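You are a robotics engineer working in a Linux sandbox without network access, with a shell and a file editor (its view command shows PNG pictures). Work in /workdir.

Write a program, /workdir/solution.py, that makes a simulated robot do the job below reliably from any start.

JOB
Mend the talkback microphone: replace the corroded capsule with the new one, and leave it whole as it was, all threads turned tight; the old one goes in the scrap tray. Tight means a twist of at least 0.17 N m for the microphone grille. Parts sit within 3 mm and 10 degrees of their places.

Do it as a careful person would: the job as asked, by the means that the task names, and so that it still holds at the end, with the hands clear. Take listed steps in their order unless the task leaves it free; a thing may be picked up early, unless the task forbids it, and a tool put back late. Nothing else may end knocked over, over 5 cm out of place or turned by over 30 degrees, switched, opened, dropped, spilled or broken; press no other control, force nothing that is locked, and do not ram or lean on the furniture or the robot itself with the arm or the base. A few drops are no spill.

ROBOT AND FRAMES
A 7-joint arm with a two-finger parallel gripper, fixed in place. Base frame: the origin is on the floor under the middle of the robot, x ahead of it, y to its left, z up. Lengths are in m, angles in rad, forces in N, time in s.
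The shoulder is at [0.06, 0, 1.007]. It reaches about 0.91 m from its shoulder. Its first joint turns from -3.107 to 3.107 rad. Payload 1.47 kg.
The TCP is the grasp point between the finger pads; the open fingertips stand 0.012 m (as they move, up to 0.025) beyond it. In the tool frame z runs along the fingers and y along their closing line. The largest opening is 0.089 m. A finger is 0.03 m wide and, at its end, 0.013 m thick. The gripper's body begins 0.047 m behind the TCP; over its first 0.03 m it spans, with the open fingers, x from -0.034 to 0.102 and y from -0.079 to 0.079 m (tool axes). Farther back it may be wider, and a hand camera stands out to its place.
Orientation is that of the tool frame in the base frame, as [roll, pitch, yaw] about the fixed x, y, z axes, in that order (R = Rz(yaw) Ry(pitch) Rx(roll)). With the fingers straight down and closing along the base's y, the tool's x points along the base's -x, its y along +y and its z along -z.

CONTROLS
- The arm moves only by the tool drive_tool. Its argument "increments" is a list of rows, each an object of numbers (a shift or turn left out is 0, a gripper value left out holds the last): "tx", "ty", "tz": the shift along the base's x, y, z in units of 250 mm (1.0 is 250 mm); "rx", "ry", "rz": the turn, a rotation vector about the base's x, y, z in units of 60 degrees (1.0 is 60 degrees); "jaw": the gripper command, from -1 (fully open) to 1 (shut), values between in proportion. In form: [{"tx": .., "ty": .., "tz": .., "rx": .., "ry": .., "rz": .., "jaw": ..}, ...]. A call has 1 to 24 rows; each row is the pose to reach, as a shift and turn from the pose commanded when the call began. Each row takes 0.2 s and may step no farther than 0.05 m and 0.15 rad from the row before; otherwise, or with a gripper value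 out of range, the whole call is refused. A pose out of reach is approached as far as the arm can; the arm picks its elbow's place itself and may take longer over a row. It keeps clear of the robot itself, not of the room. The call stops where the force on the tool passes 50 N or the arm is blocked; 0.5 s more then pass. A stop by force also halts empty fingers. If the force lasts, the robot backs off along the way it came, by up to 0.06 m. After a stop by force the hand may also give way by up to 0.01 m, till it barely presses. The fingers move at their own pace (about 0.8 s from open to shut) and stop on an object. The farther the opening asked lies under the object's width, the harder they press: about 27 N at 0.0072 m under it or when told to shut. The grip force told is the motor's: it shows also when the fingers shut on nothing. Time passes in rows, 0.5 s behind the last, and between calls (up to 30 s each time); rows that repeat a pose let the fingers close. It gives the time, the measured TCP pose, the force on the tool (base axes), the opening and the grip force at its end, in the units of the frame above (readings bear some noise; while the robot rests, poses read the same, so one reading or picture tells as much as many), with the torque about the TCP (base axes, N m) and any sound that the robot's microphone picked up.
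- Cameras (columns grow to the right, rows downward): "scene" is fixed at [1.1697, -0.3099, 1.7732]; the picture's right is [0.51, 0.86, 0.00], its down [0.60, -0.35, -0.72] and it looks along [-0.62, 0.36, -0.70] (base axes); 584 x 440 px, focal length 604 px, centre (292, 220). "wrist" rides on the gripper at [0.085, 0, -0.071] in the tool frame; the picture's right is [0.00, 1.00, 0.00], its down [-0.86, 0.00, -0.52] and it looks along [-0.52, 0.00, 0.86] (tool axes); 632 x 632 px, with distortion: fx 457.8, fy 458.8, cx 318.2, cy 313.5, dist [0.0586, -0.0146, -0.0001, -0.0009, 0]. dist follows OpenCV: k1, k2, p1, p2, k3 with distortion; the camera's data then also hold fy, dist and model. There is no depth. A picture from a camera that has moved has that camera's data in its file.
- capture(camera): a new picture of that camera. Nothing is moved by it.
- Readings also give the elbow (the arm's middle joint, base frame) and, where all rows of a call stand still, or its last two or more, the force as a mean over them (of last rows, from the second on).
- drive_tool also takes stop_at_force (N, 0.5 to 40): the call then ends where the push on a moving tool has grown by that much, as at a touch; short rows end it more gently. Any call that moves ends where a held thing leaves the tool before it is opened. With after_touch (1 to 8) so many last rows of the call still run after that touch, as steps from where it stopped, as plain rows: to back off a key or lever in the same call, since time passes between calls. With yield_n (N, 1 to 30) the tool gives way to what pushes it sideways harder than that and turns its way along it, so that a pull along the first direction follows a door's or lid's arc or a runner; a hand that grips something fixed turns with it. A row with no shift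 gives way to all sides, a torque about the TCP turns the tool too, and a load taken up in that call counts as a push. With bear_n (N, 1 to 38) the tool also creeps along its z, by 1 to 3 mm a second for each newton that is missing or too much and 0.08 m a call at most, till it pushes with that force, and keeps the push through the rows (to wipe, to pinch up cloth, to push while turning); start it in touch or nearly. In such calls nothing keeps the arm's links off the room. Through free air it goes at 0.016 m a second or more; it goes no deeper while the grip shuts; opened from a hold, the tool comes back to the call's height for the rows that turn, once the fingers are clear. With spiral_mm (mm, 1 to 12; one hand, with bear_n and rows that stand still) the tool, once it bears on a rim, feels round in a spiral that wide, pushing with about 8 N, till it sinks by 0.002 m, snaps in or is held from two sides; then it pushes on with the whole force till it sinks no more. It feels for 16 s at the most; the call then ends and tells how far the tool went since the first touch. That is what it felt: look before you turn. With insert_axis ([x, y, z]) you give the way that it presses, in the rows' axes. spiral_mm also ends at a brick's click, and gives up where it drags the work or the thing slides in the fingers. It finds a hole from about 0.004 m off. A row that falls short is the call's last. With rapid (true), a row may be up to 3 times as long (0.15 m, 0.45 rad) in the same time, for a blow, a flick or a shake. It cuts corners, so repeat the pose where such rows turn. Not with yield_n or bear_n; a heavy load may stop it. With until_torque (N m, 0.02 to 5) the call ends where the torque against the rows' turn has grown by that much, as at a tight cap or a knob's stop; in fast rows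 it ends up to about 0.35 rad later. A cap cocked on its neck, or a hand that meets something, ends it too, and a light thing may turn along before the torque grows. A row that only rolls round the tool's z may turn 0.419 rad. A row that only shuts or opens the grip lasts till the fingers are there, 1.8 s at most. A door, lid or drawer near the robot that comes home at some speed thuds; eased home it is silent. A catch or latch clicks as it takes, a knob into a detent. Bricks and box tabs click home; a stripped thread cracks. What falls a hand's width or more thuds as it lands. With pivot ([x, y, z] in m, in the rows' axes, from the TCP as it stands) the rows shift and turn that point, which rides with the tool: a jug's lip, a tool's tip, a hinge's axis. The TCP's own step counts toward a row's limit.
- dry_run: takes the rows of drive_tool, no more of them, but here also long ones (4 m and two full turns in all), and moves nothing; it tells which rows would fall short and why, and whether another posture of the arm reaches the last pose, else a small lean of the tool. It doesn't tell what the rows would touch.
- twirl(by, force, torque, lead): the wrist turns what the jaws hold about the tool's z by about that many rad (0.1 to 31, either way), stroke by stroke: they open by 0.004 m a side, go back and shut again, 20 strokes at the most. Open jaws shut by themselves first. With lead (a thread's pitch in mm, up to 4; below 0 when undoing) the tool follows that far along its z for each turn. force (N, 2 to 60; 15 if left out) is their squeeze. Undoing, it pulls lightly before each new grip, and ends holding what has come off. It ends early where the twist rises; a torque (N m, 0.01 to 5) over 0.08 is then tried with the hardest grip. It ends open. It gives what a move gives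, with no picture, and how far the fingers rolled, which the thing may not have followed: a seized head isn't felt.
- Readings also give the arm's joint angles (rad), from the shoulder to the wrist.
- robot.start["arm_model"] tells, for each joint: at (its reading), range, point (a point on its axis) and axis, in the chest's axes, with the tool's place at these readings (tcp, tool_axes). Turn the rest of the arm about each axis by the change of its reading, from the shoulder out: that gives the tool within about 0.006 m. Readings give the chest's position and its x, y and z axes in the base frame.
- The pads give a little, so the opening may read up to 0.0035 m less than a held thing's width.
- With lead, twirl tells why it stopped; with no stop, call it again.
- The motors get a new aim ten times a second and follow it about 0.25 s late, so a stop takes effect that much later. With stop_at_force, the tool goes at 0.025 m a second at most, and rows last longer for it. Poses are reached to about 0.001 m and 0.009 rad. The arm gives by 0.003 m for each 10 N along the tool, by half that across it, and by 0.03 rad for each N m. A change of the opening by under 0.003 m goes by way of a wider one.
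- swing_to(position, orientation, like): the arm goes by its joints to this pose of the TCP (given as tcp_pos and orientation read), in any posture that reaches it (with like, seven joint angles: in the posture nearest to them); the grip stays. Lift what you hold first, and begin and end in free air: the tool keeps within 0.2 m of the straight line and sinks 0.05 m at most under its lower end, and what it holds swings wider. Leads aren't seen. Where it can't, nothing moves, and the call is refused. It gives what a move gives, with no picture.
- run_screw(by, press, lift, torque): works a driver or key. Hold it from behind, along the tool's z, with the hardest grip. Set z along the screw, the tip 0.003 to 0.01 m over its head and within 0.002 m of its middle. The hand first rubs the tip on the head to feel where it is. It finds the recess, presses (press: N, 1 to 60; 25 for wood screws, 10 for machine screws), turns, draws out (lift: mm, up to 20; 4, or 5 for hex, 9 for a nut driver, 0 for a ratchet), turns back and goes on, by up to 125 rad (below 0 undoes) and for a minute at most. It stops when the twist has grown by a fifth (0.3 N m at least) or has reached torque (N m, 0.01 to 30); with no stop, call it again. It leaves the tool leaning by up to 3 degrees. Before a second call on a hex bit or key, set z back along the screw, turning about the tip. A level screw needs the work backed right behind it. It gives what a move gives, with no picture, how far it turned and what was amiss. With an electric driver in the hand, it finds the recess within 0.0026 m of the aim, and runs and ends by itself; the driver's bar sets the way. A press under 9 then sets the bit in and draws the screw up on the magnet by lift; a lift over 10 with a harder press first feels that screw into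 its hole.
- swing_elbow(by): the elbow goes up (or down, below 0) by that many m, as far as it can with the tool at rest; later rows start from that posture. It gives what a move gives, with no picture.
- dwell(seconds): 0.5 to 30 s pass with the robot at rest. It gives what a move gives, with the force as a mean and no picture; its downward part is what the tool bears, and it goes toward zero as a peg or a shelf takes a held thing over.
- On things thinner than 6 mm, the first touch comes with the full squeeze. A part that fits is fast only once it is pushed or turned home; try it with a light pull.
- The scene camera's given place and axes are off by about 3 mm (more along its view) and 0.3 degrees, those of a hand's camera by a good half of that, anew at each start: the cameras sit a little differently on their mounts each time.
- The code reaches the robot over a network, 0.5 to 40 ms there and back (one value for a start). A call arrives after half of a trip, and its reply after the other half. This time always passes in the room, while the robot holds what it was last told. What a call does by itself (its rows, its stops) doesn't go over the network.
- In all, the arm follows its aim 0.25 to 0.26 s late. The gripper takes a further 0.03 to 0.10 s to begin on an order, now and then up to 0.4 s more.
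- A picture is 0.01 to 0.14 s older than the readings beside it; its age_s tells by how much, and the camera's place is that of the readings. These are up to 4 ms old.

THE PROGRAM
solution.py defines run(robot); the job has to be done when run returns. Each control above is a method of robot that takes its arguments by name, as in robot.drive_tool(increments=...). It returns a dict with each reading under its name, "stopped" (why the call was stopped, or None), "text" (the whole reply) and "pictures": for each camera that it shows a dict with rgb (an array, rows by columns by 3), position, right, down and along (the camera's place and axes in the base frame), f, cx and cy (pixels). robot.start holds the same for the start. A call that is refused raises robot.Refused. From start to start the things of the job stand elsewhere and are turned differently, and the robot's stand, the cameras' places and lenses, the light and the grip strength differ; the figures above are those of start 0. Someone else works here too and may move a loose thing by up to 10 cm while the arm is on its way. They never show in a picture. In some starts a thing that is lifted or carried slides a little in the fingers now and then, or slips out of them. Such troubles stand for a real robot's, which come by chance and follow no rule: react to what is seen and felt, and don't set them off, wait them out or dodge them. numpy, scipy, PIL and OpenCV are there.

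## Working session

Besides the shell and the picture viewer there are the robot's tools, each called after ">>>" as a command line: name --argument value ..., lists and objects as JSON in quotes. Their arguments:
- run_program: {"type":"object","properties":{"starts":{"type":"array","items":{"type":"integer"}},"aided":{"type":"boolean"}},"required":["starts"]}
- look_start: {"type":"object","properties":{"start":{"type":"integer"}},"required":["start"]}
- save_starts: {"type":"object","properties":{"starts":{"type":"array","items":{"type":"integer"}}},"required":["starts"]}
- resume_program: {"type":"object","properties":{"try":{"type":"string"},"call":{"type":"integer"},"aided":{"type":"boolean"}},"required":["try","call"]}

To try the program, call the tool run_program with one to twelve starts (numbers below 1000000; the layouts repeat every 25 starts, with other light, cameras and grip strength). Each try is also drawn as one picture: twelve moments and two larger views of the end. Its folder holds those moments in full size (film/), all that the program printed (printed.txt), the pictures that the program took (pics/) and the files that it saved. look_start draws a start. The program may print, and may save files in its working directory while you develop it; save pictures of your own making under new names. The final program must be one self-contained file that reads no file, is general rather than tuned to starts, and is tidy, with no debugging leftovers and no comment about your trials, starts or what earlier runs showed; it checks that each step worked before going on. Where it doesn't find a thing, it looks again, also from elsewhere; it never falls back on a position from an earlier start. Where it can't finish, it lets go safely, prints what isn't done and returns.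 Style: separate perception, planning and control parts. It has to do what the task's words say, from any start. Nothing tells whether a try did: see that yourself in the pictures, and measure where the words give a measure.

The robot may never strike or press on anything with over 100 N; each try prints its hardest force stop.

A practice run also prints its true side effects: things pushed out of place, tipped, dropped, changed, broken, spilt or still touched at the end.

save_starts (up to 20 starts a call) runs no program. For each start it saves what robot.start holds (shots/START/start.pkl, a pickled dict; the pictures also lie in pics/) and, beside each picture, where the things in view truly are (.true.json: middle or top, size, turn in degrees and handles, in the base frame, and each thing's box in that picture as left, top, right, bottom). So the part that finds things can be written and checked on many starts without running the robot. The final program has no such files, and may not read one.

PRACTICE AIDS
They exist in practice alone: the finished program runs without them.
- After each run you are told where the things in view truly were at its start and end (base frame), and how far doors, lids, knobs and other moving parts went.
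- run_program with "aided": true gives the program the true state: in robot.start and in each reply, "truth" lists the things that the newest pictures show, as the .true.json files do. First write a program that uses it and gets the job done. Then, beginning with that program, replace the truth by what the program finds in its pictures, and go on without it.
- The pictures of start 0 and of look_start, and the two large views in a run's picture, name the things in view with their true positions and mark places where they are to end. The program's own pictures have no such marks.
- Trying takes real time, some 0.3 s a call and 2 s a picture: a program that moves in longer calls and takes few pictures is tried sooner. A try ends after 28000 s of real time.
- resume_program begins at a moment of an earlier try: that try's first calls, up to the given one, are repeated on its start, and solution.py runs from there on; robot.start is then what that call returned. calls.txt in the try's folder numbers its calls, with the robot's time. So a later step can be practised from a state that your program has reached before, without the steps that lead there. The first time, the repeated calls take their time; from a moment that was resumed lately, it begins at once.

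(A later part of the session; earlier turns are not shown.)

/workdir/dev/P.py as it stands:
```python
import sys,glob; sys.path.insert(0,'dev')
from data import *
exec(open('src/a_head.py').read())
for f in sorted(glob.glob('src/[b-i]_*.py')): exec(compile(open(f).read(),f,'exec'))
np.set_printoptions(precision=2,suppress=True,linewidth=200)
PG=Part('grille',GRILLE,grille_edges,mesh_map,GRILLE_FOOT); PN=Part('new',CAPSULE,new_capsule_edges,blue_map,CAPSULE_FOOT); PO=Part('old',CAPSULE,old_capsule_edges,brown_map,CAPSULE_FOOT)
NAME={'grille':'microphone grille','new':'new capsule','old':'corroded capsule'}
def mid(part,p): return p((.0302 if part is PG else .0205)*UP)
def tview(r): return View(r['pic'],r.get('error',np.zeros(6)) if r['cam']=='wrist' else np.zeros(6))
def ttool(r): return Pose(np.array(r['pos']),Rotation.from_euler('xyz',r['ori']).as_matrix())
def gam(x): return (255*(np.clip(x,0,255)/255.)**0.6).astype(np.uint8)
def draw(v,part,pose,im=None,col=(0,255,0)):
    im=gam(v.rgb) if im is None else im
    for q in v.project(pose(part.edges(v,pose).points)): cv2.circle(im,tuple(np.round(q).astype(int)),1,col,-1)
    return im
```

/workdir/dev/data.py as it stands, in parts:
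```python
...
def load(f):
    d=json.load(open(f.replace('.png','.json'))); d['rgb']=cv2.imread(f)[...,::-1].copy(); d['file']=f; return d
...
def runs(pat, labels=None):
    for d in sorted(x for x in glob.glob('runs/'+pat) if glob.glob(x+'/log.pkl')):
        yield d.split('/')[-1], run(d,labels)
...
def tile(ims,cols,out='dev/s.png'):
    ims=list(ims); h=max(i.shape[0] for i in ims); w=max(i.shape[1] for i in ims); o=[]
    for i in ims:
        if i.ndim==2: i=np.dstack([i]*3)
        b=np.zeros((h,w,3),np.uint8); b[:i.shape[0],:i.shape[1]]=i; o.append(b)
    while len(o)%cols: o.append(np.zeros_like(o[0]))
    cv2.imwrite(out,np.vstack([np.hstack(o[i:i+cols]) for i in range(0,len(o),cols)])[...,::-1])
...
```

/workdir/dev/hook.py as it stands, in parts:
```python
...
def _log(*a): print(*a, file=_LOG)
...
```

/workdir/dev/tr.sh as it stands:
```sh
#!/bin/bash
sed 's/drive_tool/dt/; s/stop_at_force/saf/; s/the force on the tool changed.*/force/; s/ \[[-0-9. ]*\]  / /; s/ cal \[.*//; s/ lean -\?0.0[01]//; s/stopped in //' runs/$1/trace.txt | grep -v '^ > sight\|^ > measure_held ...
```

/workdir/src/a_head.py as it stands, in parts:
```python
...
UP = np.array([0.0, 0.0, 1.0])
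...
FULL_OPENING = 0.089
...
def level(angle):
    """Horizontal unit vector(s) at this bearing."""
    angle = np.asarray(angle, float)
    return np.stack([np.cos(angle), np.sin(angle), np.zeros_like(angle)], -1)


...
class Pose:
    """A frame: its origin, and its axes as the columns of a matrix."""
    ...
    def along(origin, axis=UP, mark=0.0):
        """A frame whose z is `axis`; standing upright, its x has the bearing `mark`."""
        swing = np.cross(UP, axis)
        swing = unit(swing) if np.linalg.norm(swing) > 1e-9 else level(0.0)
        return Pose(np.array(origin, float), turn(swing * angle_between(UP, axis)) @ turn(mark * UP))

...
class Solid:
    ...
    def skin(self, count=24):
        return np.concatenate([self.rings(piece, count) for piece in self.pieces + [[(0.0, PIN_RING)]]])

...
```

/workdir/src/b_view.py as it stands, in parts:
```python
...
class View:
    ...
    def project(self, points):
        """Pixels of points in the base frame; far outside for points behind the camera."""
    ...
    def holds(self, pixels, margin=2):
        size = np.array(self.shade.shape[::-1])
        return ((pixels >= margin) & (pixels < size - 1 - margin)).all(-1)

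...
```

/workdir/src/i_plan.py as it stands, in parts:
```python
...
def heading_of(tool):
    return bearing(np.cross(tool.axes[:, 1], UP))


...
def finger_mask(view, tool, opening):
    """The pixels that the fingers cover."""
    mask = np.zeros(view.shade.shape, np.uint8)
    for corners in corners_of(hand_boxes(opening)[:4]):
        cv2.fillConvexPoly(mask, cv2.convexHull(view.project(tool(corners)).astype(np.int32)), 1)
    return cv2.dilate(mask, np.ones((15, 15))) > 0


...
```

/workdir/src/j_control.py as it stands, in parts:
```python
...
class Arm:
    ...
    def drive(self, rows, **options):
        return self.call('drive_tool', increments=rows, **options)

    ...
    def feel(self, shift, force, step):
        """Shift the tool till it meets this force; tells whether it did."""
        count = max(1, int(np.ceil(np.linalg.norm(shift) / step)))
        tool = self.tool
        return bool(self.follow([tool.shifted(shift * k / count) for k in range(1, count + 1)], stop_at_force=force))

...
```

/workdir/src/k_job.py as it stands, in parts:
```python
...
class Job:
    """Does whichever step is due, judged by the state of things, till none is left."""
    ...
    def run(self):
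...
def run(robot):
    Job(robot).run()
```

```bash
cd /workdir && W=150 dev/tr.sh 030_start19 | sed -n '/== plug/,/== put_on/p' | grep -v '^ < sight_mic'
```

```text
== plug_in new capsule
 > measure_socket
   166 dt 11  [241.5 475.3 946.9] roll 4.54 F [0.6, -0.3, 0.0] Tz 0.01 w 0.0451 
   167 dt 1 {'saf': 8} [243.9 481.8 949.6] roll 4.55 F [-0.1, 0.4, 0.7] Tz 0.04 w 0.0451   
   pic 12
 < sight_socket [243.1 480.3] err [0.1 0.3] sock [-0. -0.] -147.5
   175 dt 22  [243.3 483.1 951.2] roll 2.11 F [-0.4, 0.6, 0.3] Tz 0.02 w 0.0451 
   175 dt 1  [242.4 483.2 951.2] roll 2.01 F [-0.1, -0.7, -0.3] Tz 0.02 w 0.0451   
   176 dt 1 {'saf': 8} [242.8 479.7 948.4] roll 2.00 F [-0.2, -0.1, -0.5] Tz -0.02 w 0.0451   
   pic 13
 < sight_socket [243.8 479.7] err [ 0.8 -0.3] sock [-0.1  0. ] -147.0
 < measure_socket [243.8 479.7] err [ 0.8 -0.3] sock [-0.5  0.2] -147.0
 > measure_new
   181 dt 9  [162.7 615.7 949.4] roll 0.85 F [0.9, 0.1, -0.9] Tz 0.0 w 0.0451 
   185 dt 20 {'saf': 8} [161.8 613.2 851.9] roll 0.85 F [-0.7, -0.6, 0.3] Tz 0.02 w 0.0451 
   pic 14
 < measure_new at [160. 613. 766.] tilt 0.0 err [0.5 0.2 0.6] tilt* 0 dyaw -0
   189 dt 1  [161.8 613.3 852.4] roll 0.85 F [-0.4, 0.5, -0.2] Tz 0.01 w 0.0494   
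   191 dt 7  [159.9 613.8 853.3] roll 1.57 F [-0.1, 0.3, -0.9] Tz -0.03 w 0.0494 
   192 dt 1 {'saf': 8} [159.5 613.1 852.6] roll 1.55 F [0.1, -0.4, -0.2] Tz 0.0 w 0.0494   
 > confirm new capsule
   pic 15
 < confirm at [159. 613. 766.] tilt 0.0 err [0.3 0.4 0.2] tilt* 0 dyaw -0
   197 dt 10 {'saf': 6} [158.5 613.8 807.3] roll 1.55 F [-0.9, -0.3, 0.4] Tz 0.02 w 0.0494 
   197 dt 1  [159.5 613.8 808.7] roll 1.56 F [0.1, 0.2, -0.4] Tz 0.0 w 0.0494   
   198 dt 1  [159.  613.6 808.1] roll 1.56 F [0.8, -1.2, 0.5] Tz 0.0 w 0.0263   
   200 dt 6 {'saf': 20} [159.2 613.3 821.3] roll 1.56 F [-0.2, 0.0, -0.6] Tz 0.04 w 0.0263 
   wrench [ 0.2 -0.  -0.4] 0.005
   205 dt 10 {'saf': 8} [159.8 612.9 862. ] roll 1.56 F [-0.1, -0.2, -0.6] Tz 0.0 w 0.0263 
   208 dt 13  [233.1 511.3 931.7] roll 0.68 F [-1.0, 0.1, 0.1] Tz 0.03 w 0.0263 
   209 dt 3 {'saf': 8} [229.8 512.2 921.1] roll 0.66 F [-0.7, 0.4, -0.8] Tz -0.01 w 0.0263   
   pic 16
 < sight_socket [243.3 479.7] err [ 0.3 -0.3] sock [0.  0.2] -147.2
 < measure_held held [ 0.2 -0.4 41.7] [  -0.9    0.2 -100. ] at [230. 512. 880.] tilt 0.2 err [0.2 0.3 0.3] tilt* 0 dyaw 0
   213 dt 4  [242.9 478.6 942.1] roll 0.72 F [-0.1, 1.1, -0.6] Tz -0.01 w 0.0263 
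   214 dt 6 {'saf': 8} [243.7 478.8 913.8] roll 0.72 lean 0.02 F [-0.2, 0.7, -0.7] Tz -0.04 w 0.0263 
   pic 17
 < measure_held held [ 0.2 -0.3 41.6] [  -0.8    0.1 -100. ] at [244. 479. 872.] tilt 0.5 err [ 0.7  0.3 -0. ] tilt* 1 dyaw -0
   218 dt 1  [243.9 481.  909.3] roll 0.72 F [-0.2, -0.2, -0.2] Tz 0.0 w 0.0263   
   218 dt 1  [243.6 479.7 907.5] roll 0.71 F [0.1, -0.7, -0.7] Tz 0.01 w 0.0263   
   222 dt 16 {'saf': 14} [243.1 480.1 899.2] roll 0.71 F [-2.7, -4.7, 11.4] Tz 0.03 w 0.0263 [ 0.9  0.2  0.3  2.  -0.1  0.9] snap 
   223 dt 1  [243.1 479.9 899. ] roll 0.71 F [0.1, 0.5, 0.6] Tz 0.0 w 0.0448  pop 
   226 dt 10 {'saf': 9} [243.4 479.8 942.3] roll 0.71 F [0.0, -0.6, -0.7] Tz 0.0 w 0.0448 
 > confirm new capsule
   pic 18
 < confirm at [244. 480. 857.] tilt 0.0 err [ 0.6 -0.2  0.3] tilt* 0 dyaw 0
== plug_in new capsule
 > measure_new
   229 dt 2  [244.3 479.7 944.3] roll 0.71 F [0.2, -0.4, -0.8] Tz 0.0 w 0.0448   
   230 dt 1 {'saf': 8} [243.5 479.6 944. ] roll 0.70 F [-0.3, -0.1, -0.5] Tz -0.01 w 0.0448   
   pic 19
   237 dt 22  [242.6 479.1 944.2] roll 3.18 F [-0.3, -0.9, -0.2] Tz 0.01 w 0.0448 
   242 dt 19  [242.2 480.2 944. ] roll 5.42 F [0.0, 0.0, 0.4] Tz -0.01 w 0.0448 
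   242 dt 1 {'saf': 8} [243.6 479.7 943.6] roll 5.43 F [-1.0, -0.7, 0.0] Tz 0.03 w 0.0448   
   pic 20
 < measure_new at [244. 480. 857.] tilt 0.0 err [ 0.6 -0.3  0.5] tilt* 0 dyaw 0
   245 dt 1  [243.7 479.7 943.6] roll 5.43 F [-0.2, -0.1, 0.2] Tz 0.0 w 0.049   
   246 dt 2  [243.8 479.5 944.7] roll 5.43 F [0.9, 0.5, 0.4] Tz 0.02 w 0.049   
   246 dt 1 {'saf': 8} [244.2 479.6 943.7] roll 5.43 F [0.2, -0.3, -0.1] Tz 0.01 w 0.049   
 > confirm new capsule
   pic 21
 < confirm at [244. 480. 857.] tilt 0.0 err [ 0.7 -0.2  0.6] tilt* 0 dyaw 0
   251 dt 9 {'saf': 6} [243.5 479.9 899.5] roll 5.43 F [0.2, 0.2, 0.4] Tz 0.01 w 0.049 
   252 dt 1  [243.3 479.9 899.7] roll 5.43 F [-1.7, 0.3, 0.9] Tz -0.04 w 0.0263  snap 
   254 dt 6 {'saf': 20} [243.4 479.4 911.2] roll 5.43 F [0.4, -0.1, -1.0] Tz 0.02 w 0.0263 [ 0.5  0.3  0.8  2.  -0.2  1. ] pop 
   wrench [-0.6  0.  -0.2] -0.005
   259 dt 10 {'saf': 8} [244.  480.3 951. ] roll 5.43 F [0.4, 0.3, -0.1] Tz -0.02 w 0.0263 
   260 dt 3  [274.9 492.3 950.1] roll 5.49 F [0.4, 0.4, -0.5] Tz 0.04 w 0.0263   
   262 dt 6 {'saf': 8} [273.  491.  923.8] roll 5.48 F [-0.2, -0.1, 0.4] Tz 0.0 w 0.0263 
   pic 22
 < sight_socket [243.2 480. ] err [0.2 0. ] sock [ 0.2 -0.1] -147.3
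 < measure_held held [-0.   0.1 42.5] [  -0.1   -0.5 -100. ] at [273. 492. 881.] tilt 0.5 err [-0.1  0.4 -0.2] tilt* 0 dyaw -0
   265 dt 3  [242.5 479.8 933.6] roll 5.43 F [0.1, 0.1, -1.0] Tz 0.0 w 0.0263   
   266 dt 4 {'saf': 8} [243.7 479.7 915. ] roll 5.44 F [0.5, 0.1, -1.1] Tz -0.04 w 0.0263 
   pic 23
 < measure_held held [ 0.   0.  42.5] [  -0.1   -0.5 -100. ] at [244. 480. 873.] tilt 0.0 err [-0.2 -0.4  0.3] tilt* 0 dyaw -0
   268 dt 1  [242.5 479.4 909.7] roll 5.43 F [-0.9, -0.1, -0.4] Tz 0.0 w 0.0263   
   269 dt 1  [243.7 479.1 909.1] roll 5.44 F [0.4, 1.5, -1.2] Tz 0.0 w 0.0263   
   270 dt 1  [243.6 480.4 909.7] roll 5.44 F [-0.6, -0.3, 0.3] Tz 0.03 w 0.0263   
   273 dt 16 {'saf': 14} [243.4 480.  899.4] roll 5.44 F [-1.8, -5.5, 2.5] Tz 0.0 w 0.0263 [ 0.5  0.3  0.8  2.  -0.3  1. ] snap row 14: force
   275 dt 1  [243.4 480.1 899.4] roll 5.44 F [-0.5, -0.1, -0.4] Tz 0.0 w 0.0448   
   277 dt 10 {'saf': 9} [243.2 480.8 949.9] roll 5.43 F [-0.3, -0.4, 0.2] Tz 0.01 w 0.0453 
 > confirm new capsule
   pic 24
 < confirm at [244. 480. 857.] tilt 0.0 err [ 0.5 -0.1 -0.1] tilt* 0 dyaw -0
== put_on grille
```

```bash
cd /workdir && for d in runs/0[123]*; do [ -f $d/trace.txt ] && grep -q 'left the tool\|slipped' $d/trace.txt && { echo "## $d"; W=190 dev/tr.sh $(basename $d) | grep -B3 -A2 -m1 'left the tool\|slipped'; }; done; ls runs/0[123]*/trace.txt | wc -l
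```

```text
## runs/019_start14
   92 dt 8 {'saf': 9} [658.9 254.2 929.1] roll 5.73 F [-0.2, -0.6, -0.1] Tz 0.02 w 0.042 row 6: force
 !  take_off something holds the hand back
   93 dt 5 {'saf': 12} [658.6 255.  949.4] roll 5.73 F [0.3, 0.3, -0.8] Tz 0.02 w 0.042 
   95 dt 7  [623.7 280.9 950.1] roll 5.67 F [-1.6, 1.1, 0.4] Tz -0.01 w 0.0 [ 0.1  0.6  0.6  1.3 -0.3  1.3] pop row 5: the held thing left the tool; the commanded pose is now t
   96 dt 1  [625.8 279.4 950.3] roll 5.67 F [0.6, 0.3, -0.3] Tz -0.01 w 0.0148   
== search grille
## runs/019_start24
   220 dt 1  [526.6 388.1 802.1] roll 3.14 F [-0.2, 0.3, 0.0] Tz -0.03 w 0.0486   
   221 dt 6 {'saf': 20} [525.6 388.2 814.3] roll 3.14 F [-0.7, 0.0, -0.7] Tz 0.01 w 0.0486 
   wrench [ 0.2 -0.2  0.1] -0.015
   226 dt 8 {'saf': 9} [526.5 388.  854.7] roll 3.14 F [0.4, 0.1, -0.3] Tz -0.01 w 0.0002 row 8: the held thing left the tool; the commanded pose is now t
 !  put_on the part slipped out of the fingers
   227 dt 1  [526.5 388.  854.7] roll 3.14 F [-0.2, 0.3, -0.4] Tz -0.04 w 0.0147   
## runs/027_start5
   87 dt 1  [566.6 272.  896.8] roll 5.73 F [-0.6, -0.1, 3.3] Tz 0.0 w 0.0491   
   89 dt 6 {'saf': 8} [566.3 271.8 906.5] roll 5.73 F [-0.7, 0.8, -0.9] Tz -0.02 w 0.0491 
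   wrench [-0.2  0.2 -0.6] -0.015
   93 dt 10 {'saf': 8} [566.2 271.7 943.7] roll 5.74 F [0.5, -0.1, 0.5] Tz 0.01 w 0.0001 row 10: the held thing left the tool; the commanded pose is now 
 !  take_off the part slipped out of the fingers
   94 dt 1  [566.3 271.6 943.8] roll 5.74 F [0.5, 0.5, 0.9] Tz 0.01 w 0.0001   
51
```

```bash
cd /workdir && cat build.py && cat > dev/mkdrop.py <<'E'
"""usage: mkdrop.py start:part:nth:mode ...   (part g/o/n; nth lift of that part; mode 0 still, 1 after a sideways move)"""
import sys,pickle,numpy as np
T={}
for a in sys.argv[1:]:
    s,p,n,m=a.split(':'); d=pickle.load(open(f'shots/{s}/start.pkl','rb'))
    T.setdefault(tuple(np.round(list(d['tcp_pos'])+list(d['pictures']['scene']['position']),4).tolist()),[]).append((p,int(n),float(m)))
open('dev/extra.py','w').write('_PLAN = %r\n'%T+'''
_pc = Job.pull_clear; _N = Counter()
def _drop(s, part):
    _pc(s, part)
    st = s.arm.robot.start; key = np.array(list(st['tcp_pos']) + list(st['pictures']['scene']['position']))
    plan = min(_PLAN.items(), key=lambda kv: np.abs(key - kv[0]).sum())[1]
    tag = {'grille': 'g', 'corroded capsule': 'o', 'new capsule': 'n'}[part.name]; _N[tag] += 1
    for p, n, m in plan:
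        if p == tag and n == _N[tag]:
            print('FORCED DROP', tag, n, m); _log('FORCED DROP')
            if m:
                away = level(heading_of(s.arm.tool) + 7 * m)
                s.arm.feel(m * away, 8, 0.005)
            s.arm.robot.drive_tool(increments=[{'jaw': float(1 - 2 * (part.solid.width + 0.012) / FULL_OPENING)}])
            s.arm.drive([{'jaw': 1.0}])
Job.pull_clear = _drop
''')
E
python3 dev/mkdrop.py 25:o:1:0 26:n:1:0 27:n:1:0.012 28:o:1:0.015 29:g:1:0.03 30:g:2:0.01 && python3 build.py dev dev/extra.py
```

```text
import glob,sys
s=''.join(open(f).read() for f in sorted(glob.glob('/workdir/src/*.py')))
if len(sys.argv)>1:
    h=open('/workdir/dev/hook.py').read()
    if len(sys.argv)>2: h=h.replace('#EXTRA',open(sys.argv[2]).read())
    s+=h
compile(s,'solution.py','exec'); open('/workdir/solution.py','w').write(s); print(len(s.split('\n')),'lines')
2117 lines
```

>>> run_program --starts '[25,26,27,28,29,30]' --aided true

```text
start 25: the program ran to its end; ended at 358 s after 262 calls; force stops 0; side effects: none; picture: runs/031_start25/film.png
truly, at the start (base frame, m): talkback microphone middle [0.57, 0.253, 0.812], turned -106.0 degrees; new capsule middle [0.547, 0.399, 0.786], turned -32.0 degrees; microphone grille middle [0.57, 0.253, 0.884], turned -106.0 degrees; talk scrap top [0.53, 0.109, 0.764], turned -88.0 degrees; scrap tray middle [0.53, 0.109, 0.773], turned -88.0 degrees
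truly, at the end (base frame, m): talkback microphone middle [0.57, 0.253, 0.812], turned -106.0 degrees; new capsule middle [0.533, 0.112, 0.784], turned 17.0 degrees; microphone grille middle [0.482, 0.319, 0.79], turned 3.0 degrees; corroded capsule middle [0.574, 0.251, 0.882], turned -106.0 degrees; talk scrap top [0.531, 0.109, 0.764], turned -88.0 degrees; white capsule block middle [0.546, 0.4, 0.767], turned -52.0 degrees; scrap tray middle [0.531, 0.109, 0.773], turned -88.0 degrees; duster middle [0.812, 0.142, 0.76]
truly, parts that move: tester key slides from 0 (shut) to 2 (open) mm: -0 at the start, -0 to -0 on the way, -0 at the end; spring contact slides from 0 (shut) to 3 (open) mm: -0 at the start, -0 to -0 on the way, -0 at the end; charger switch turns from -12 (shut) to 12 (open) degrees: -12 at the start, -12 to -12 on the way, -12 at the end
FORCED DROP o 1 0.0
Trouble: the part slipped out of the fingers
Trouble: the corroded capsule is not where it was
Trouble: the socket does not show
Trouble: the socket does not show
Trouble: the socket does not show
Trouble: the socket does not show
Trouble: the socket does not show
Trouble: the socket does not show
Not done: the new capsule is not fitted.
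Not done: the grille is not screwed on tight.
surve take_ scrap searc scrap searc scrap plug_ plug_ plug_ plug_ plug_ plug_ T 0.00 turned None sim 358 cpu 45 pics 31

start 26: the program ran to its end; ended at 492 s after 336 calls; force stops 0; side effects: none; picture: runs/031_start26/film.png
truly, at the start (base frame, m): talkback microphone middle [0.622, 0.204, 0.812], turned -122.0 degrees; new capsule middle [0.636, 0.364, 0.786], turned -101.0 degrees; microphone grille middle [0.622, 0.204, 0.884], turned -122.0 degrees; talk scrap top [0.613, 0.032, 0.764], turned -93.0 degrees; scrap tray middle [0.613, 0.032, 0.773], turned -93.0 degrees
truly, at the end (base frame, m): talkback microphone middle [0.623, 0.205, 0.812], turned -122.0 degrees; microphone grille middle [0.623, 0.205, 0.884], turned -40.0 degrees; corroded capsule middle [0.614, 0.037, 0.784], turned -163.0 degrees; talk scrap top [0.613, 0.032, 0.764], turned -93.0 degrees; white capsule block middle [0.636, 0.364, 0.767], turned -121.0 degrees; scrap tray middle [0.613, 0.032, 0.773], turned -93.0 degrees; tester key middle [0.938, 0.265, 0.782], slid to -0.0 (shut 0.0, open 0.002); duster middle [0.912, 0.092, 0.76]; battery tester middle [0.95, 0.29, 0.775], turned 0.0 degrees
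truly, parts that move: tester key slides from 0 (shut) to 2 (open) mm: -0 at the start, -0 to -0 on the way, -0 at the end; charger switch turns from -12 (shut) to 12 (open) degrees: -12 at the start, -12 to -12 on the way, -12 at the end
FORCED DROP n 1 0.0
Trouble: the part slipped out of the fingers
surve take_ scrap plug_ searc plug_ put_o screw T 0.28 turned 18.9 sim 492 cpu 32 pics 30

start 27: the program ran to its end; ended at 474 s after 330 calls; force stops 0; side effects: none; picture: runs/031_start27/film.png
truly, at the start (base frame, m): talkback microphone middle [0.317, 0.573, 0.812], turned -42.0 degrees; new capsule middle [0.182, 0.634, 0.786], turned -38.0 degrees; microphone grille middle [0.317, 0.573, 0.884], turned -42.0 degrees; talk scrap top [0.382, 0.442, 0.764], turned -56.0 degrees; scrap tray middle [0.382, 0.442, 0.773], turned -56.0 degrees
truly, at the end (base frame, m): talkback microphone middle [0.317, 0.573, 0.812], turned -43.0 degrees; microphone grille middle [0.317, 0.573, 0.884], turned 73.0 degrees; corroded capsule middle [0.382, 0.445, 0.784], turned -112.0 degrees; talk scrap top [0.382, 0.443, 0.764], turned -56.0 degrees; scrap tray middle [0.382, 0.443, 0.773], turned -56.0 degrees; white capsule block middle [0.181, 0.634, 0.767], turned -58.0 degrees; tester key middle [0.476, 0.78, 0.782], slid to -0.0 (shut 0.0, open 0.002); battery tester middle [0.467, 0.806, 0.775], turned 45.0 degrees; duster middle [0.58, 0.639, 0.76]
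truly, parts that move: tester key slides from 0 (shut) to 2 (open) mm: -0 at the start, -0 to -0 on the way, -0 at the end; charger switch turns from -12 (shut) to 12 (open) degrees: -12 at the start, -12 to -12 on the way, -12 at the end; spring contact slides from 0 (shut) to 3 (open) mm: -0 at the start, -0 to -0 on the way, -0 at the end
FORCED DROP n 1 0.012
Trouble: the part slipped out of the fingers
surve take_ scrap plug_ searc plug_ put_o screw T 0.27 turned 18.8 sim 474 cpu 31 pics 30

start 28: the program ran to its end; ended at 630 s after 412 calls; force stops 0; side effects: talk worn on the floor; talk worn was dropped, not set down; picture: runs/031_start28/film.png
truly, at the start (base frame, m): talkback microphone middle [0.592, 0.208, 0.812], turned -102.0 degrees; new capsule middle [0.582, 0.335, 0.786], turned -73.0 degrees; microphone grille middle [0.592, 0.208, 0.884], turned -102.0 degrees; talk scrap top [0.608, 0.047, 0.764], turned -90.0 degrees; scrap tray middle [0.608, 0.047, 0.773], turned -90.0 degrees
truly, at the end (base frame, m): talkback microphone middle [0.593, 0.209, 0.812], turned -102.0 degrees; microphone grille middle [0.593, 0.209, 0.884], turned -101.0 degrees; talk scrap top [0.608, 0.047, 0.764], turned -90.0 degrees; white capsule block middle [0.582, 0.335, 0.767], turned -93.0 degrees; scrap tray middle [0.608, 0.047, 0.773], turned -90.0 degrees; tester key middle [0.888, 0.265, 0.782], slid to -0.0 (shut 0.0, open 0.002); duster middle [0.862, 0.092, 0.76]; battery tester middle [0.9, 0.29, 0.775], turned 0.0 degrees
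truly, parts that move: tester key slides from 0 (shut) to 2 (open) mm: -0 at the start, -0 to -0 on the way, -0 at the end; spring contact slides from 0 (shut) to 3 (open) mm: -0 at the start, -0 to -0 on the way, -0 at the end; charger switch turns from -12 (shut) to 12 (open) degrees: -12 at the start, -12 to -12 on the way, -12 at the end; desk lamp switch slides from 0 (shut) to 2 (open) mm: -0 at the start, -0 to -0 on the way, -0 at the end
Trouble: the grille is not where it was
FORCED DROP o 1 0.015
Trouble: the part slipped out of the fingers
Trouble: there is no place to look from
Trouble: there is no place to look from
Trouble: there is no place to look from
Trouble: there is no place to look from
Trouble: there is no place to look from
Trouble: there is no place to look from
Not done: the corroded capsule is not in the scrap tray.
surve take_ searc scrap searc searc searc searc searc searc plug_ put_o screw T 0.26 turned 18.9 sim 630 cpu 58 pics 41

start 29: the program ran to its end; ended at 1034 s after 548 calls; force stops 0; side effects: none; picture: runs/031_start29/film.png
truly, at the start (base frame, m): talkback microphone middle [0.703, 0.213, 0.812], turned -63.0 degrees; new capsule middle [0.725, 0.385, 0.786], turned -53.0 degrees; microphone grille middle [0.703, 0.213, 0.884], turned -63.0 degrees; talk scrap top [0.689, 0.035, 0.764], turned -105.0 degrees
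truly, at the end (base frame, m): talkback microphone middle [0.703, 0.213, 0.812], turned -63.0 degrees; new capsule middle [0.703, 0.213, 0.878], turned -63.0 degrees; microphone grille middle [0.943, 0.157, 0.785], turned 104.0 degrees; corroded capsule middle [0.693, 0.038, 0.784], turned -83.0 degrees; talk scrap top [0.689, 0.035, 0.764], turned -105.0 degrees; white capsule block middle [0.725, 0.385, 0.767], turned -73.0 degrees; scrap tray middle [0.689, 0.035, 0.773], turned -105.0 degrees; duster middle [0.949, 0.095, 0.764]; tester key middle [0.988, 0.265, 0.782], slid to -0.0 (shut 0.0, open 0.002); battery tester middle [1.0, 0.29, 0.775], turned 0.0 degrees; charger switch middle [0.978, 0.478, 0.789], turned to -12.0 degrees (shut -12.0, open 12.0)
truly, parts that move: tester key slides from 0 (shut) to 2 (open) mm: -0 at the start, -0 to -0 on the way, -0 at the end; charger switch turns from -12 (shut) to 12 (open) degrees: -12 at the start, -12 to -12 on the way, -12 at the end; spring contact slides from 0 (shut) to 3 (open) mm: -0 at the start, -0 to -0 on the way, -0 at the end
FORCED DROP g 1 0.03
Trouble: the part slipped out of the fingers
Trouble: the grille is nowhere to be seen
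Trouble: the grille is nowhere to be seen
Trouble: the grille is nowhere to be seen
Trouble: the grille is nowhere to be seen
Trouble: the grille is nowhere to be seen
Trouble: the grille is nowhere to be seen
Not done: the grille is not screwed on tight.
surve take_ searc searc searc searc searc searc scrap plug_ T 0.00 turned None sim 1034 cpu 204 pics 82

start 30: the program ran to its end; ended at 435 s after 291 calls; force stops 0; side effects: none; picture: runs/031_start30/film.png
truly, at the start (base frame, m): talkback microphone middle [0.567, 0.272, 0.812], turned -88.0 degrees; new capsule middle [0.417, 0.345, 0.786], turned -92.0 degrees; microphone grille middle [0.567, 0.272, 0.884], turned -88.0 degrees; talk scrap top [0.463, 0.126, 0.764], turned -67.0 degrees; white capsule block middle [0.417, 0.345, 0.767], turned -112.0 degrees; scrap tray middle [0.463, 0.126, 0.773], turned -67.0 degrees
truly, at the end (base frame, m): talkback microphone middle [0.567, 0.272, 0.812], turned -88.0 degrees; microphone grille middle [0.567, 0.272, 0.884], turned -11.0 degrees; corroded capsule middle [0.463, 0.13, 0.784], turned -108.0 degrees; talk scrap top [0.463, 0.126, 0.764], turned -67.0 degrees; white capsule block middle [0.417, 0.345, 0.767], turned -112.0 degrees; scrap tray middle [0.463, 0.126, 0.773], turned -67.0 degrees; tester key middle [0.788, 0.315, 0.782], slid to -0.0 (shut 0.0, open 0.002); battery tester middle [0.8, 0.34, 0.775], turned 0.0 degrees; duster middle [0.762, 0.142, 0.76]; charger switch middle [0.778, 0.528, 0.789], turned to -12.0 degrees (shut -12.0, open 12.0); desk lamp middle [0.921, 0.15, 0.988], turned -120.0 degrees
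truly, parts that move: spring contact slides from 0 (shut) to 3 (open) mm: -0 at the start, -0 to -0 on the way, -0 at the end; tester key slides from 0 (shut) to 2 (open) mm: -0 at the start, -0 to -0 on the way, -0 at the end; charger switch turns from -12 (shut) to 12 (open) degrees: -12 at the start, -12 to -12 on the way, -12 at the end
FORCED DROP g 2 0.01
Trouble: the part slipped out of the fingers
surve take_ scrap plug_ put_o searc put_o screw T 0.26 turned 18.6 sim 435 cpu 34 pics 27
```

```bash
cd /workdir && W=150 dev/tr.sh 031_start25 | sed -n '/FORCED/,/== plug/p' | grep -v '^   [0-9]* dt' ; W=150 dev/tr.sh 031_start28 | sed -n '/FORCED/,/== plug/p' | grep -v '^   [0-9]* dt' | head -30; cat > dev/x.py <<'E'
exec(open('dev/P.py').read())
R=run('runs/031_start25')
tile([cv2.resize(gam(tview(r).rgb),None,fx=.7,fy=.7) for r in R[8:16]],4)
E
python3 dev/x.py
```

```text
FORCED DROP
 !  scrap the part slipped out of the fingers
== search corroded capsule
   pic 10
 < sight_microphone [570.2 253.6] err [0.2 0.6]
 < search at [570. 253. 868.] tilt 0.1 err [-3.9  1.8  6.7] tilt* 15 dyaw -164
== scrap corroded capsule
   pic 11
 > confirm corroded capsule
   pic 12
 < sight_microphone [570.1 253.8] err [0.1 0.8]
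 !  confirm the corroded capsule is not where it was
 !  scrap the corroded capsule is not where it was
== search corroded capsule
   pic 13
 < sight_microphone [569.9 253.7] err [-0.1  0.7]
   pic 14
 > inspect corroded capsule
   pic 15
   pic 16
 < inspect at [547. 399. 765.] tilt 0.8
 < search at [547. 399. 765.] tilt 0.8
== scrap corroded capsule
   pic 17
 > confirm corroded capsule
   pic 18
 < confirm at [547. 400. 765.] tilt 0.7
   wrench [-0.1  0.9 -0.7] 0.000
   pic 19
 > confirm corroded capsule
   pic 20
 < confirm at [533. 112. 763.] tilt 0.5
== plug_in new capsule
FORCED DROP
 !  scrap the part slipped out of the fingers
== search corroded capsule
   pic 14
 < sight_microphone [592.3 208.4] err [0.3 0.4]
   pic 15
 > inspect corroded capsule
   pic 16
 !  inspect there is no place to look from
 !  search there is no place to look from
== search corroded capsule
   pic 17
 < sight_microphone [592.7 208.1] err [0.7 0.1]
   pic 18
 > inspect corroded capsule
   pic 19
 !  inspect there is no place to look from
 !  search there is no place to look from
== search corroded capsule
   pic 20
 < sight_microphone [593.  208.3] err [1.  0.3]
   pic 21
 > inspect corroded capsule
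   pic 22
 !  inspect there is no place to look from
 !  search there is no place to look from
== search corroded capsule
   pic 23
 < sight_microphone [592.5 208.2] err [0.5 0.2]
   pic 24
```

View /workdir/dev/s.png

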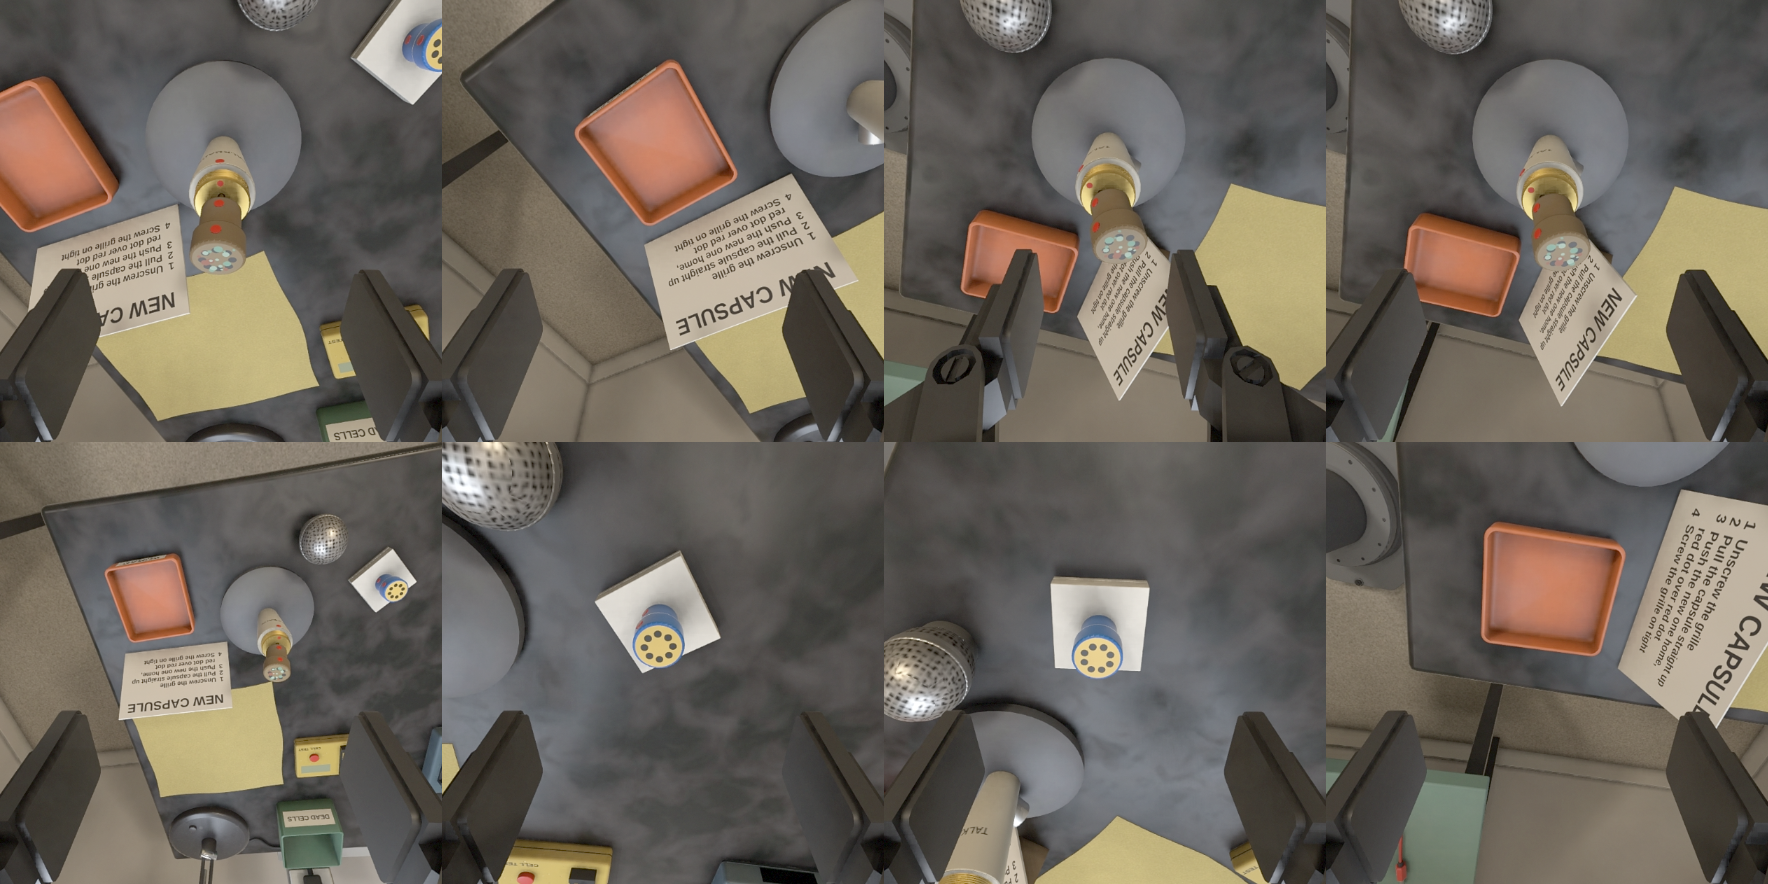

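```bash
cd /workdir && cat > dev/tid.py <<'E'
exec(open('dev/P.py').read())
import collections
def coverage(view, part, pose, material):
    pixels=view.project(pose(part.solid.skin(12)))
    hull=cv2.convexHull(pixels.astype(np.int32)); m=np.zeros(view.shade.shape,np.uint8); cv2.fillConvexPoly(m,hull,1)
    return material(view,pose.origin)[m>0].mean()
D=collections.defaultdict(list)
for name,R in runs('03[01]*'):
    for k,r in enumerate(R):
        if r['cam']!='wrist' or k%2: continue
        v=tview(r)
        for P in (PG,PN,PO):
            t=r['T'].get(NAME[P.name])
            if not t or t['tilt']>3: continue
            pose=Pose.along(np.array(t['centre'])-(.0302 if P is PG else .0205)*UP)
            if not v.holds(v.project(pose(P.solid.skin()))).all() or np.linalg.norm(pose.origin-v.origin)>.3: continue
            if np.linalg.norm(pose.origin-r['pos'])<.055: continue
            q=v.project(pose(P.solid.waist*UP)).astype(int)
            if finger_mask(v,ttool(r),r['width'])[q[1],q[0]]: continue
            D[P.name].append([coverage(v,P,pose,m) for m in (mesh_map,blue_map,brown_map)]+[int(name.split('start')[1]),k+2])
for n,a in D.items():
    a=np.array(a); print(n,len(a)); print(np.percentile(a[:,:3],[0,2,10,50,90,98,100],axis=0).T)
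    i={'grille':0,'new':1,'old':2}[n]; print(a[a[:,:3].argmax(1)!=i])
E
time python3 dev/tid.py
```

```text
grille 73
[[0.11 0.44 0.79 0.93 0.96 0.98 0.99]
 [0.   0.   0.   0.   0.   0.45 0.64]
 [0.   0.   0.   0.   0.   0.   0.01]]
[[ 0.38  0.52  0.   15.   16.  ]
 [ 0.11  0.64  0.   24.   16.  ]]
new 77
[[0.1  0.13 0.19 0.33 0.98 1.   1.  ]
 [0.   0.   0.   0.74 0.81 0.83 0.87]
 [0.   0.   0.   0.13 0.38 0.46 0.58]]
[[ 0.99  0.    0.    0.   28.  ]
 [ 1.    0.    0.   10.   22.  ]
 [ 1.    0.    0.   12.   22.  ]
 [ 0.95  0.    0.   13.   22.  ]
 [ 0.97  0.    0.   15.   22.  ]
 [ 0.97  0.    0.   19.   32.  ]
 [ 0.99  0.    0.   21.   22.  ]
 [ 0.81  0.    0.   22.   22.  ]
 [ 0.92  0.    0.   23.   22.  ]
 [ 1.    0.    0.   24.   26.  ]
 [ 1.    0.    0.    4.   26.  ]
 [ 0.55  0.53  0.16 25.   16.  ]
 [ 1.    0.    0.   26.   30.  ]
 [ 0.98  0.    0.   27.   30.  ]
 [ 0.58  0.46  0.   28.   34.  ]
 [ 0.59  0.46  0.01 28.   38.  ]
 [ 0.97  0.    0.   28.   42.  ]
 [ 0.57  0.4   0.   30.   16.  ]
 [ 0.91  0.    0.   30.   28.  ]]
old 17
[[0.27 0.27 0.27 0.37 0.5  0.51 0.51]
 [0.   0.   0.   0.   0.   0.01 0.01]
 [0.5  0.51 0.53 0.6  0.78 0.78 0.78]]
[]
real	0m30.165s
user	0m29.157s
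sys	0m0.697s
```

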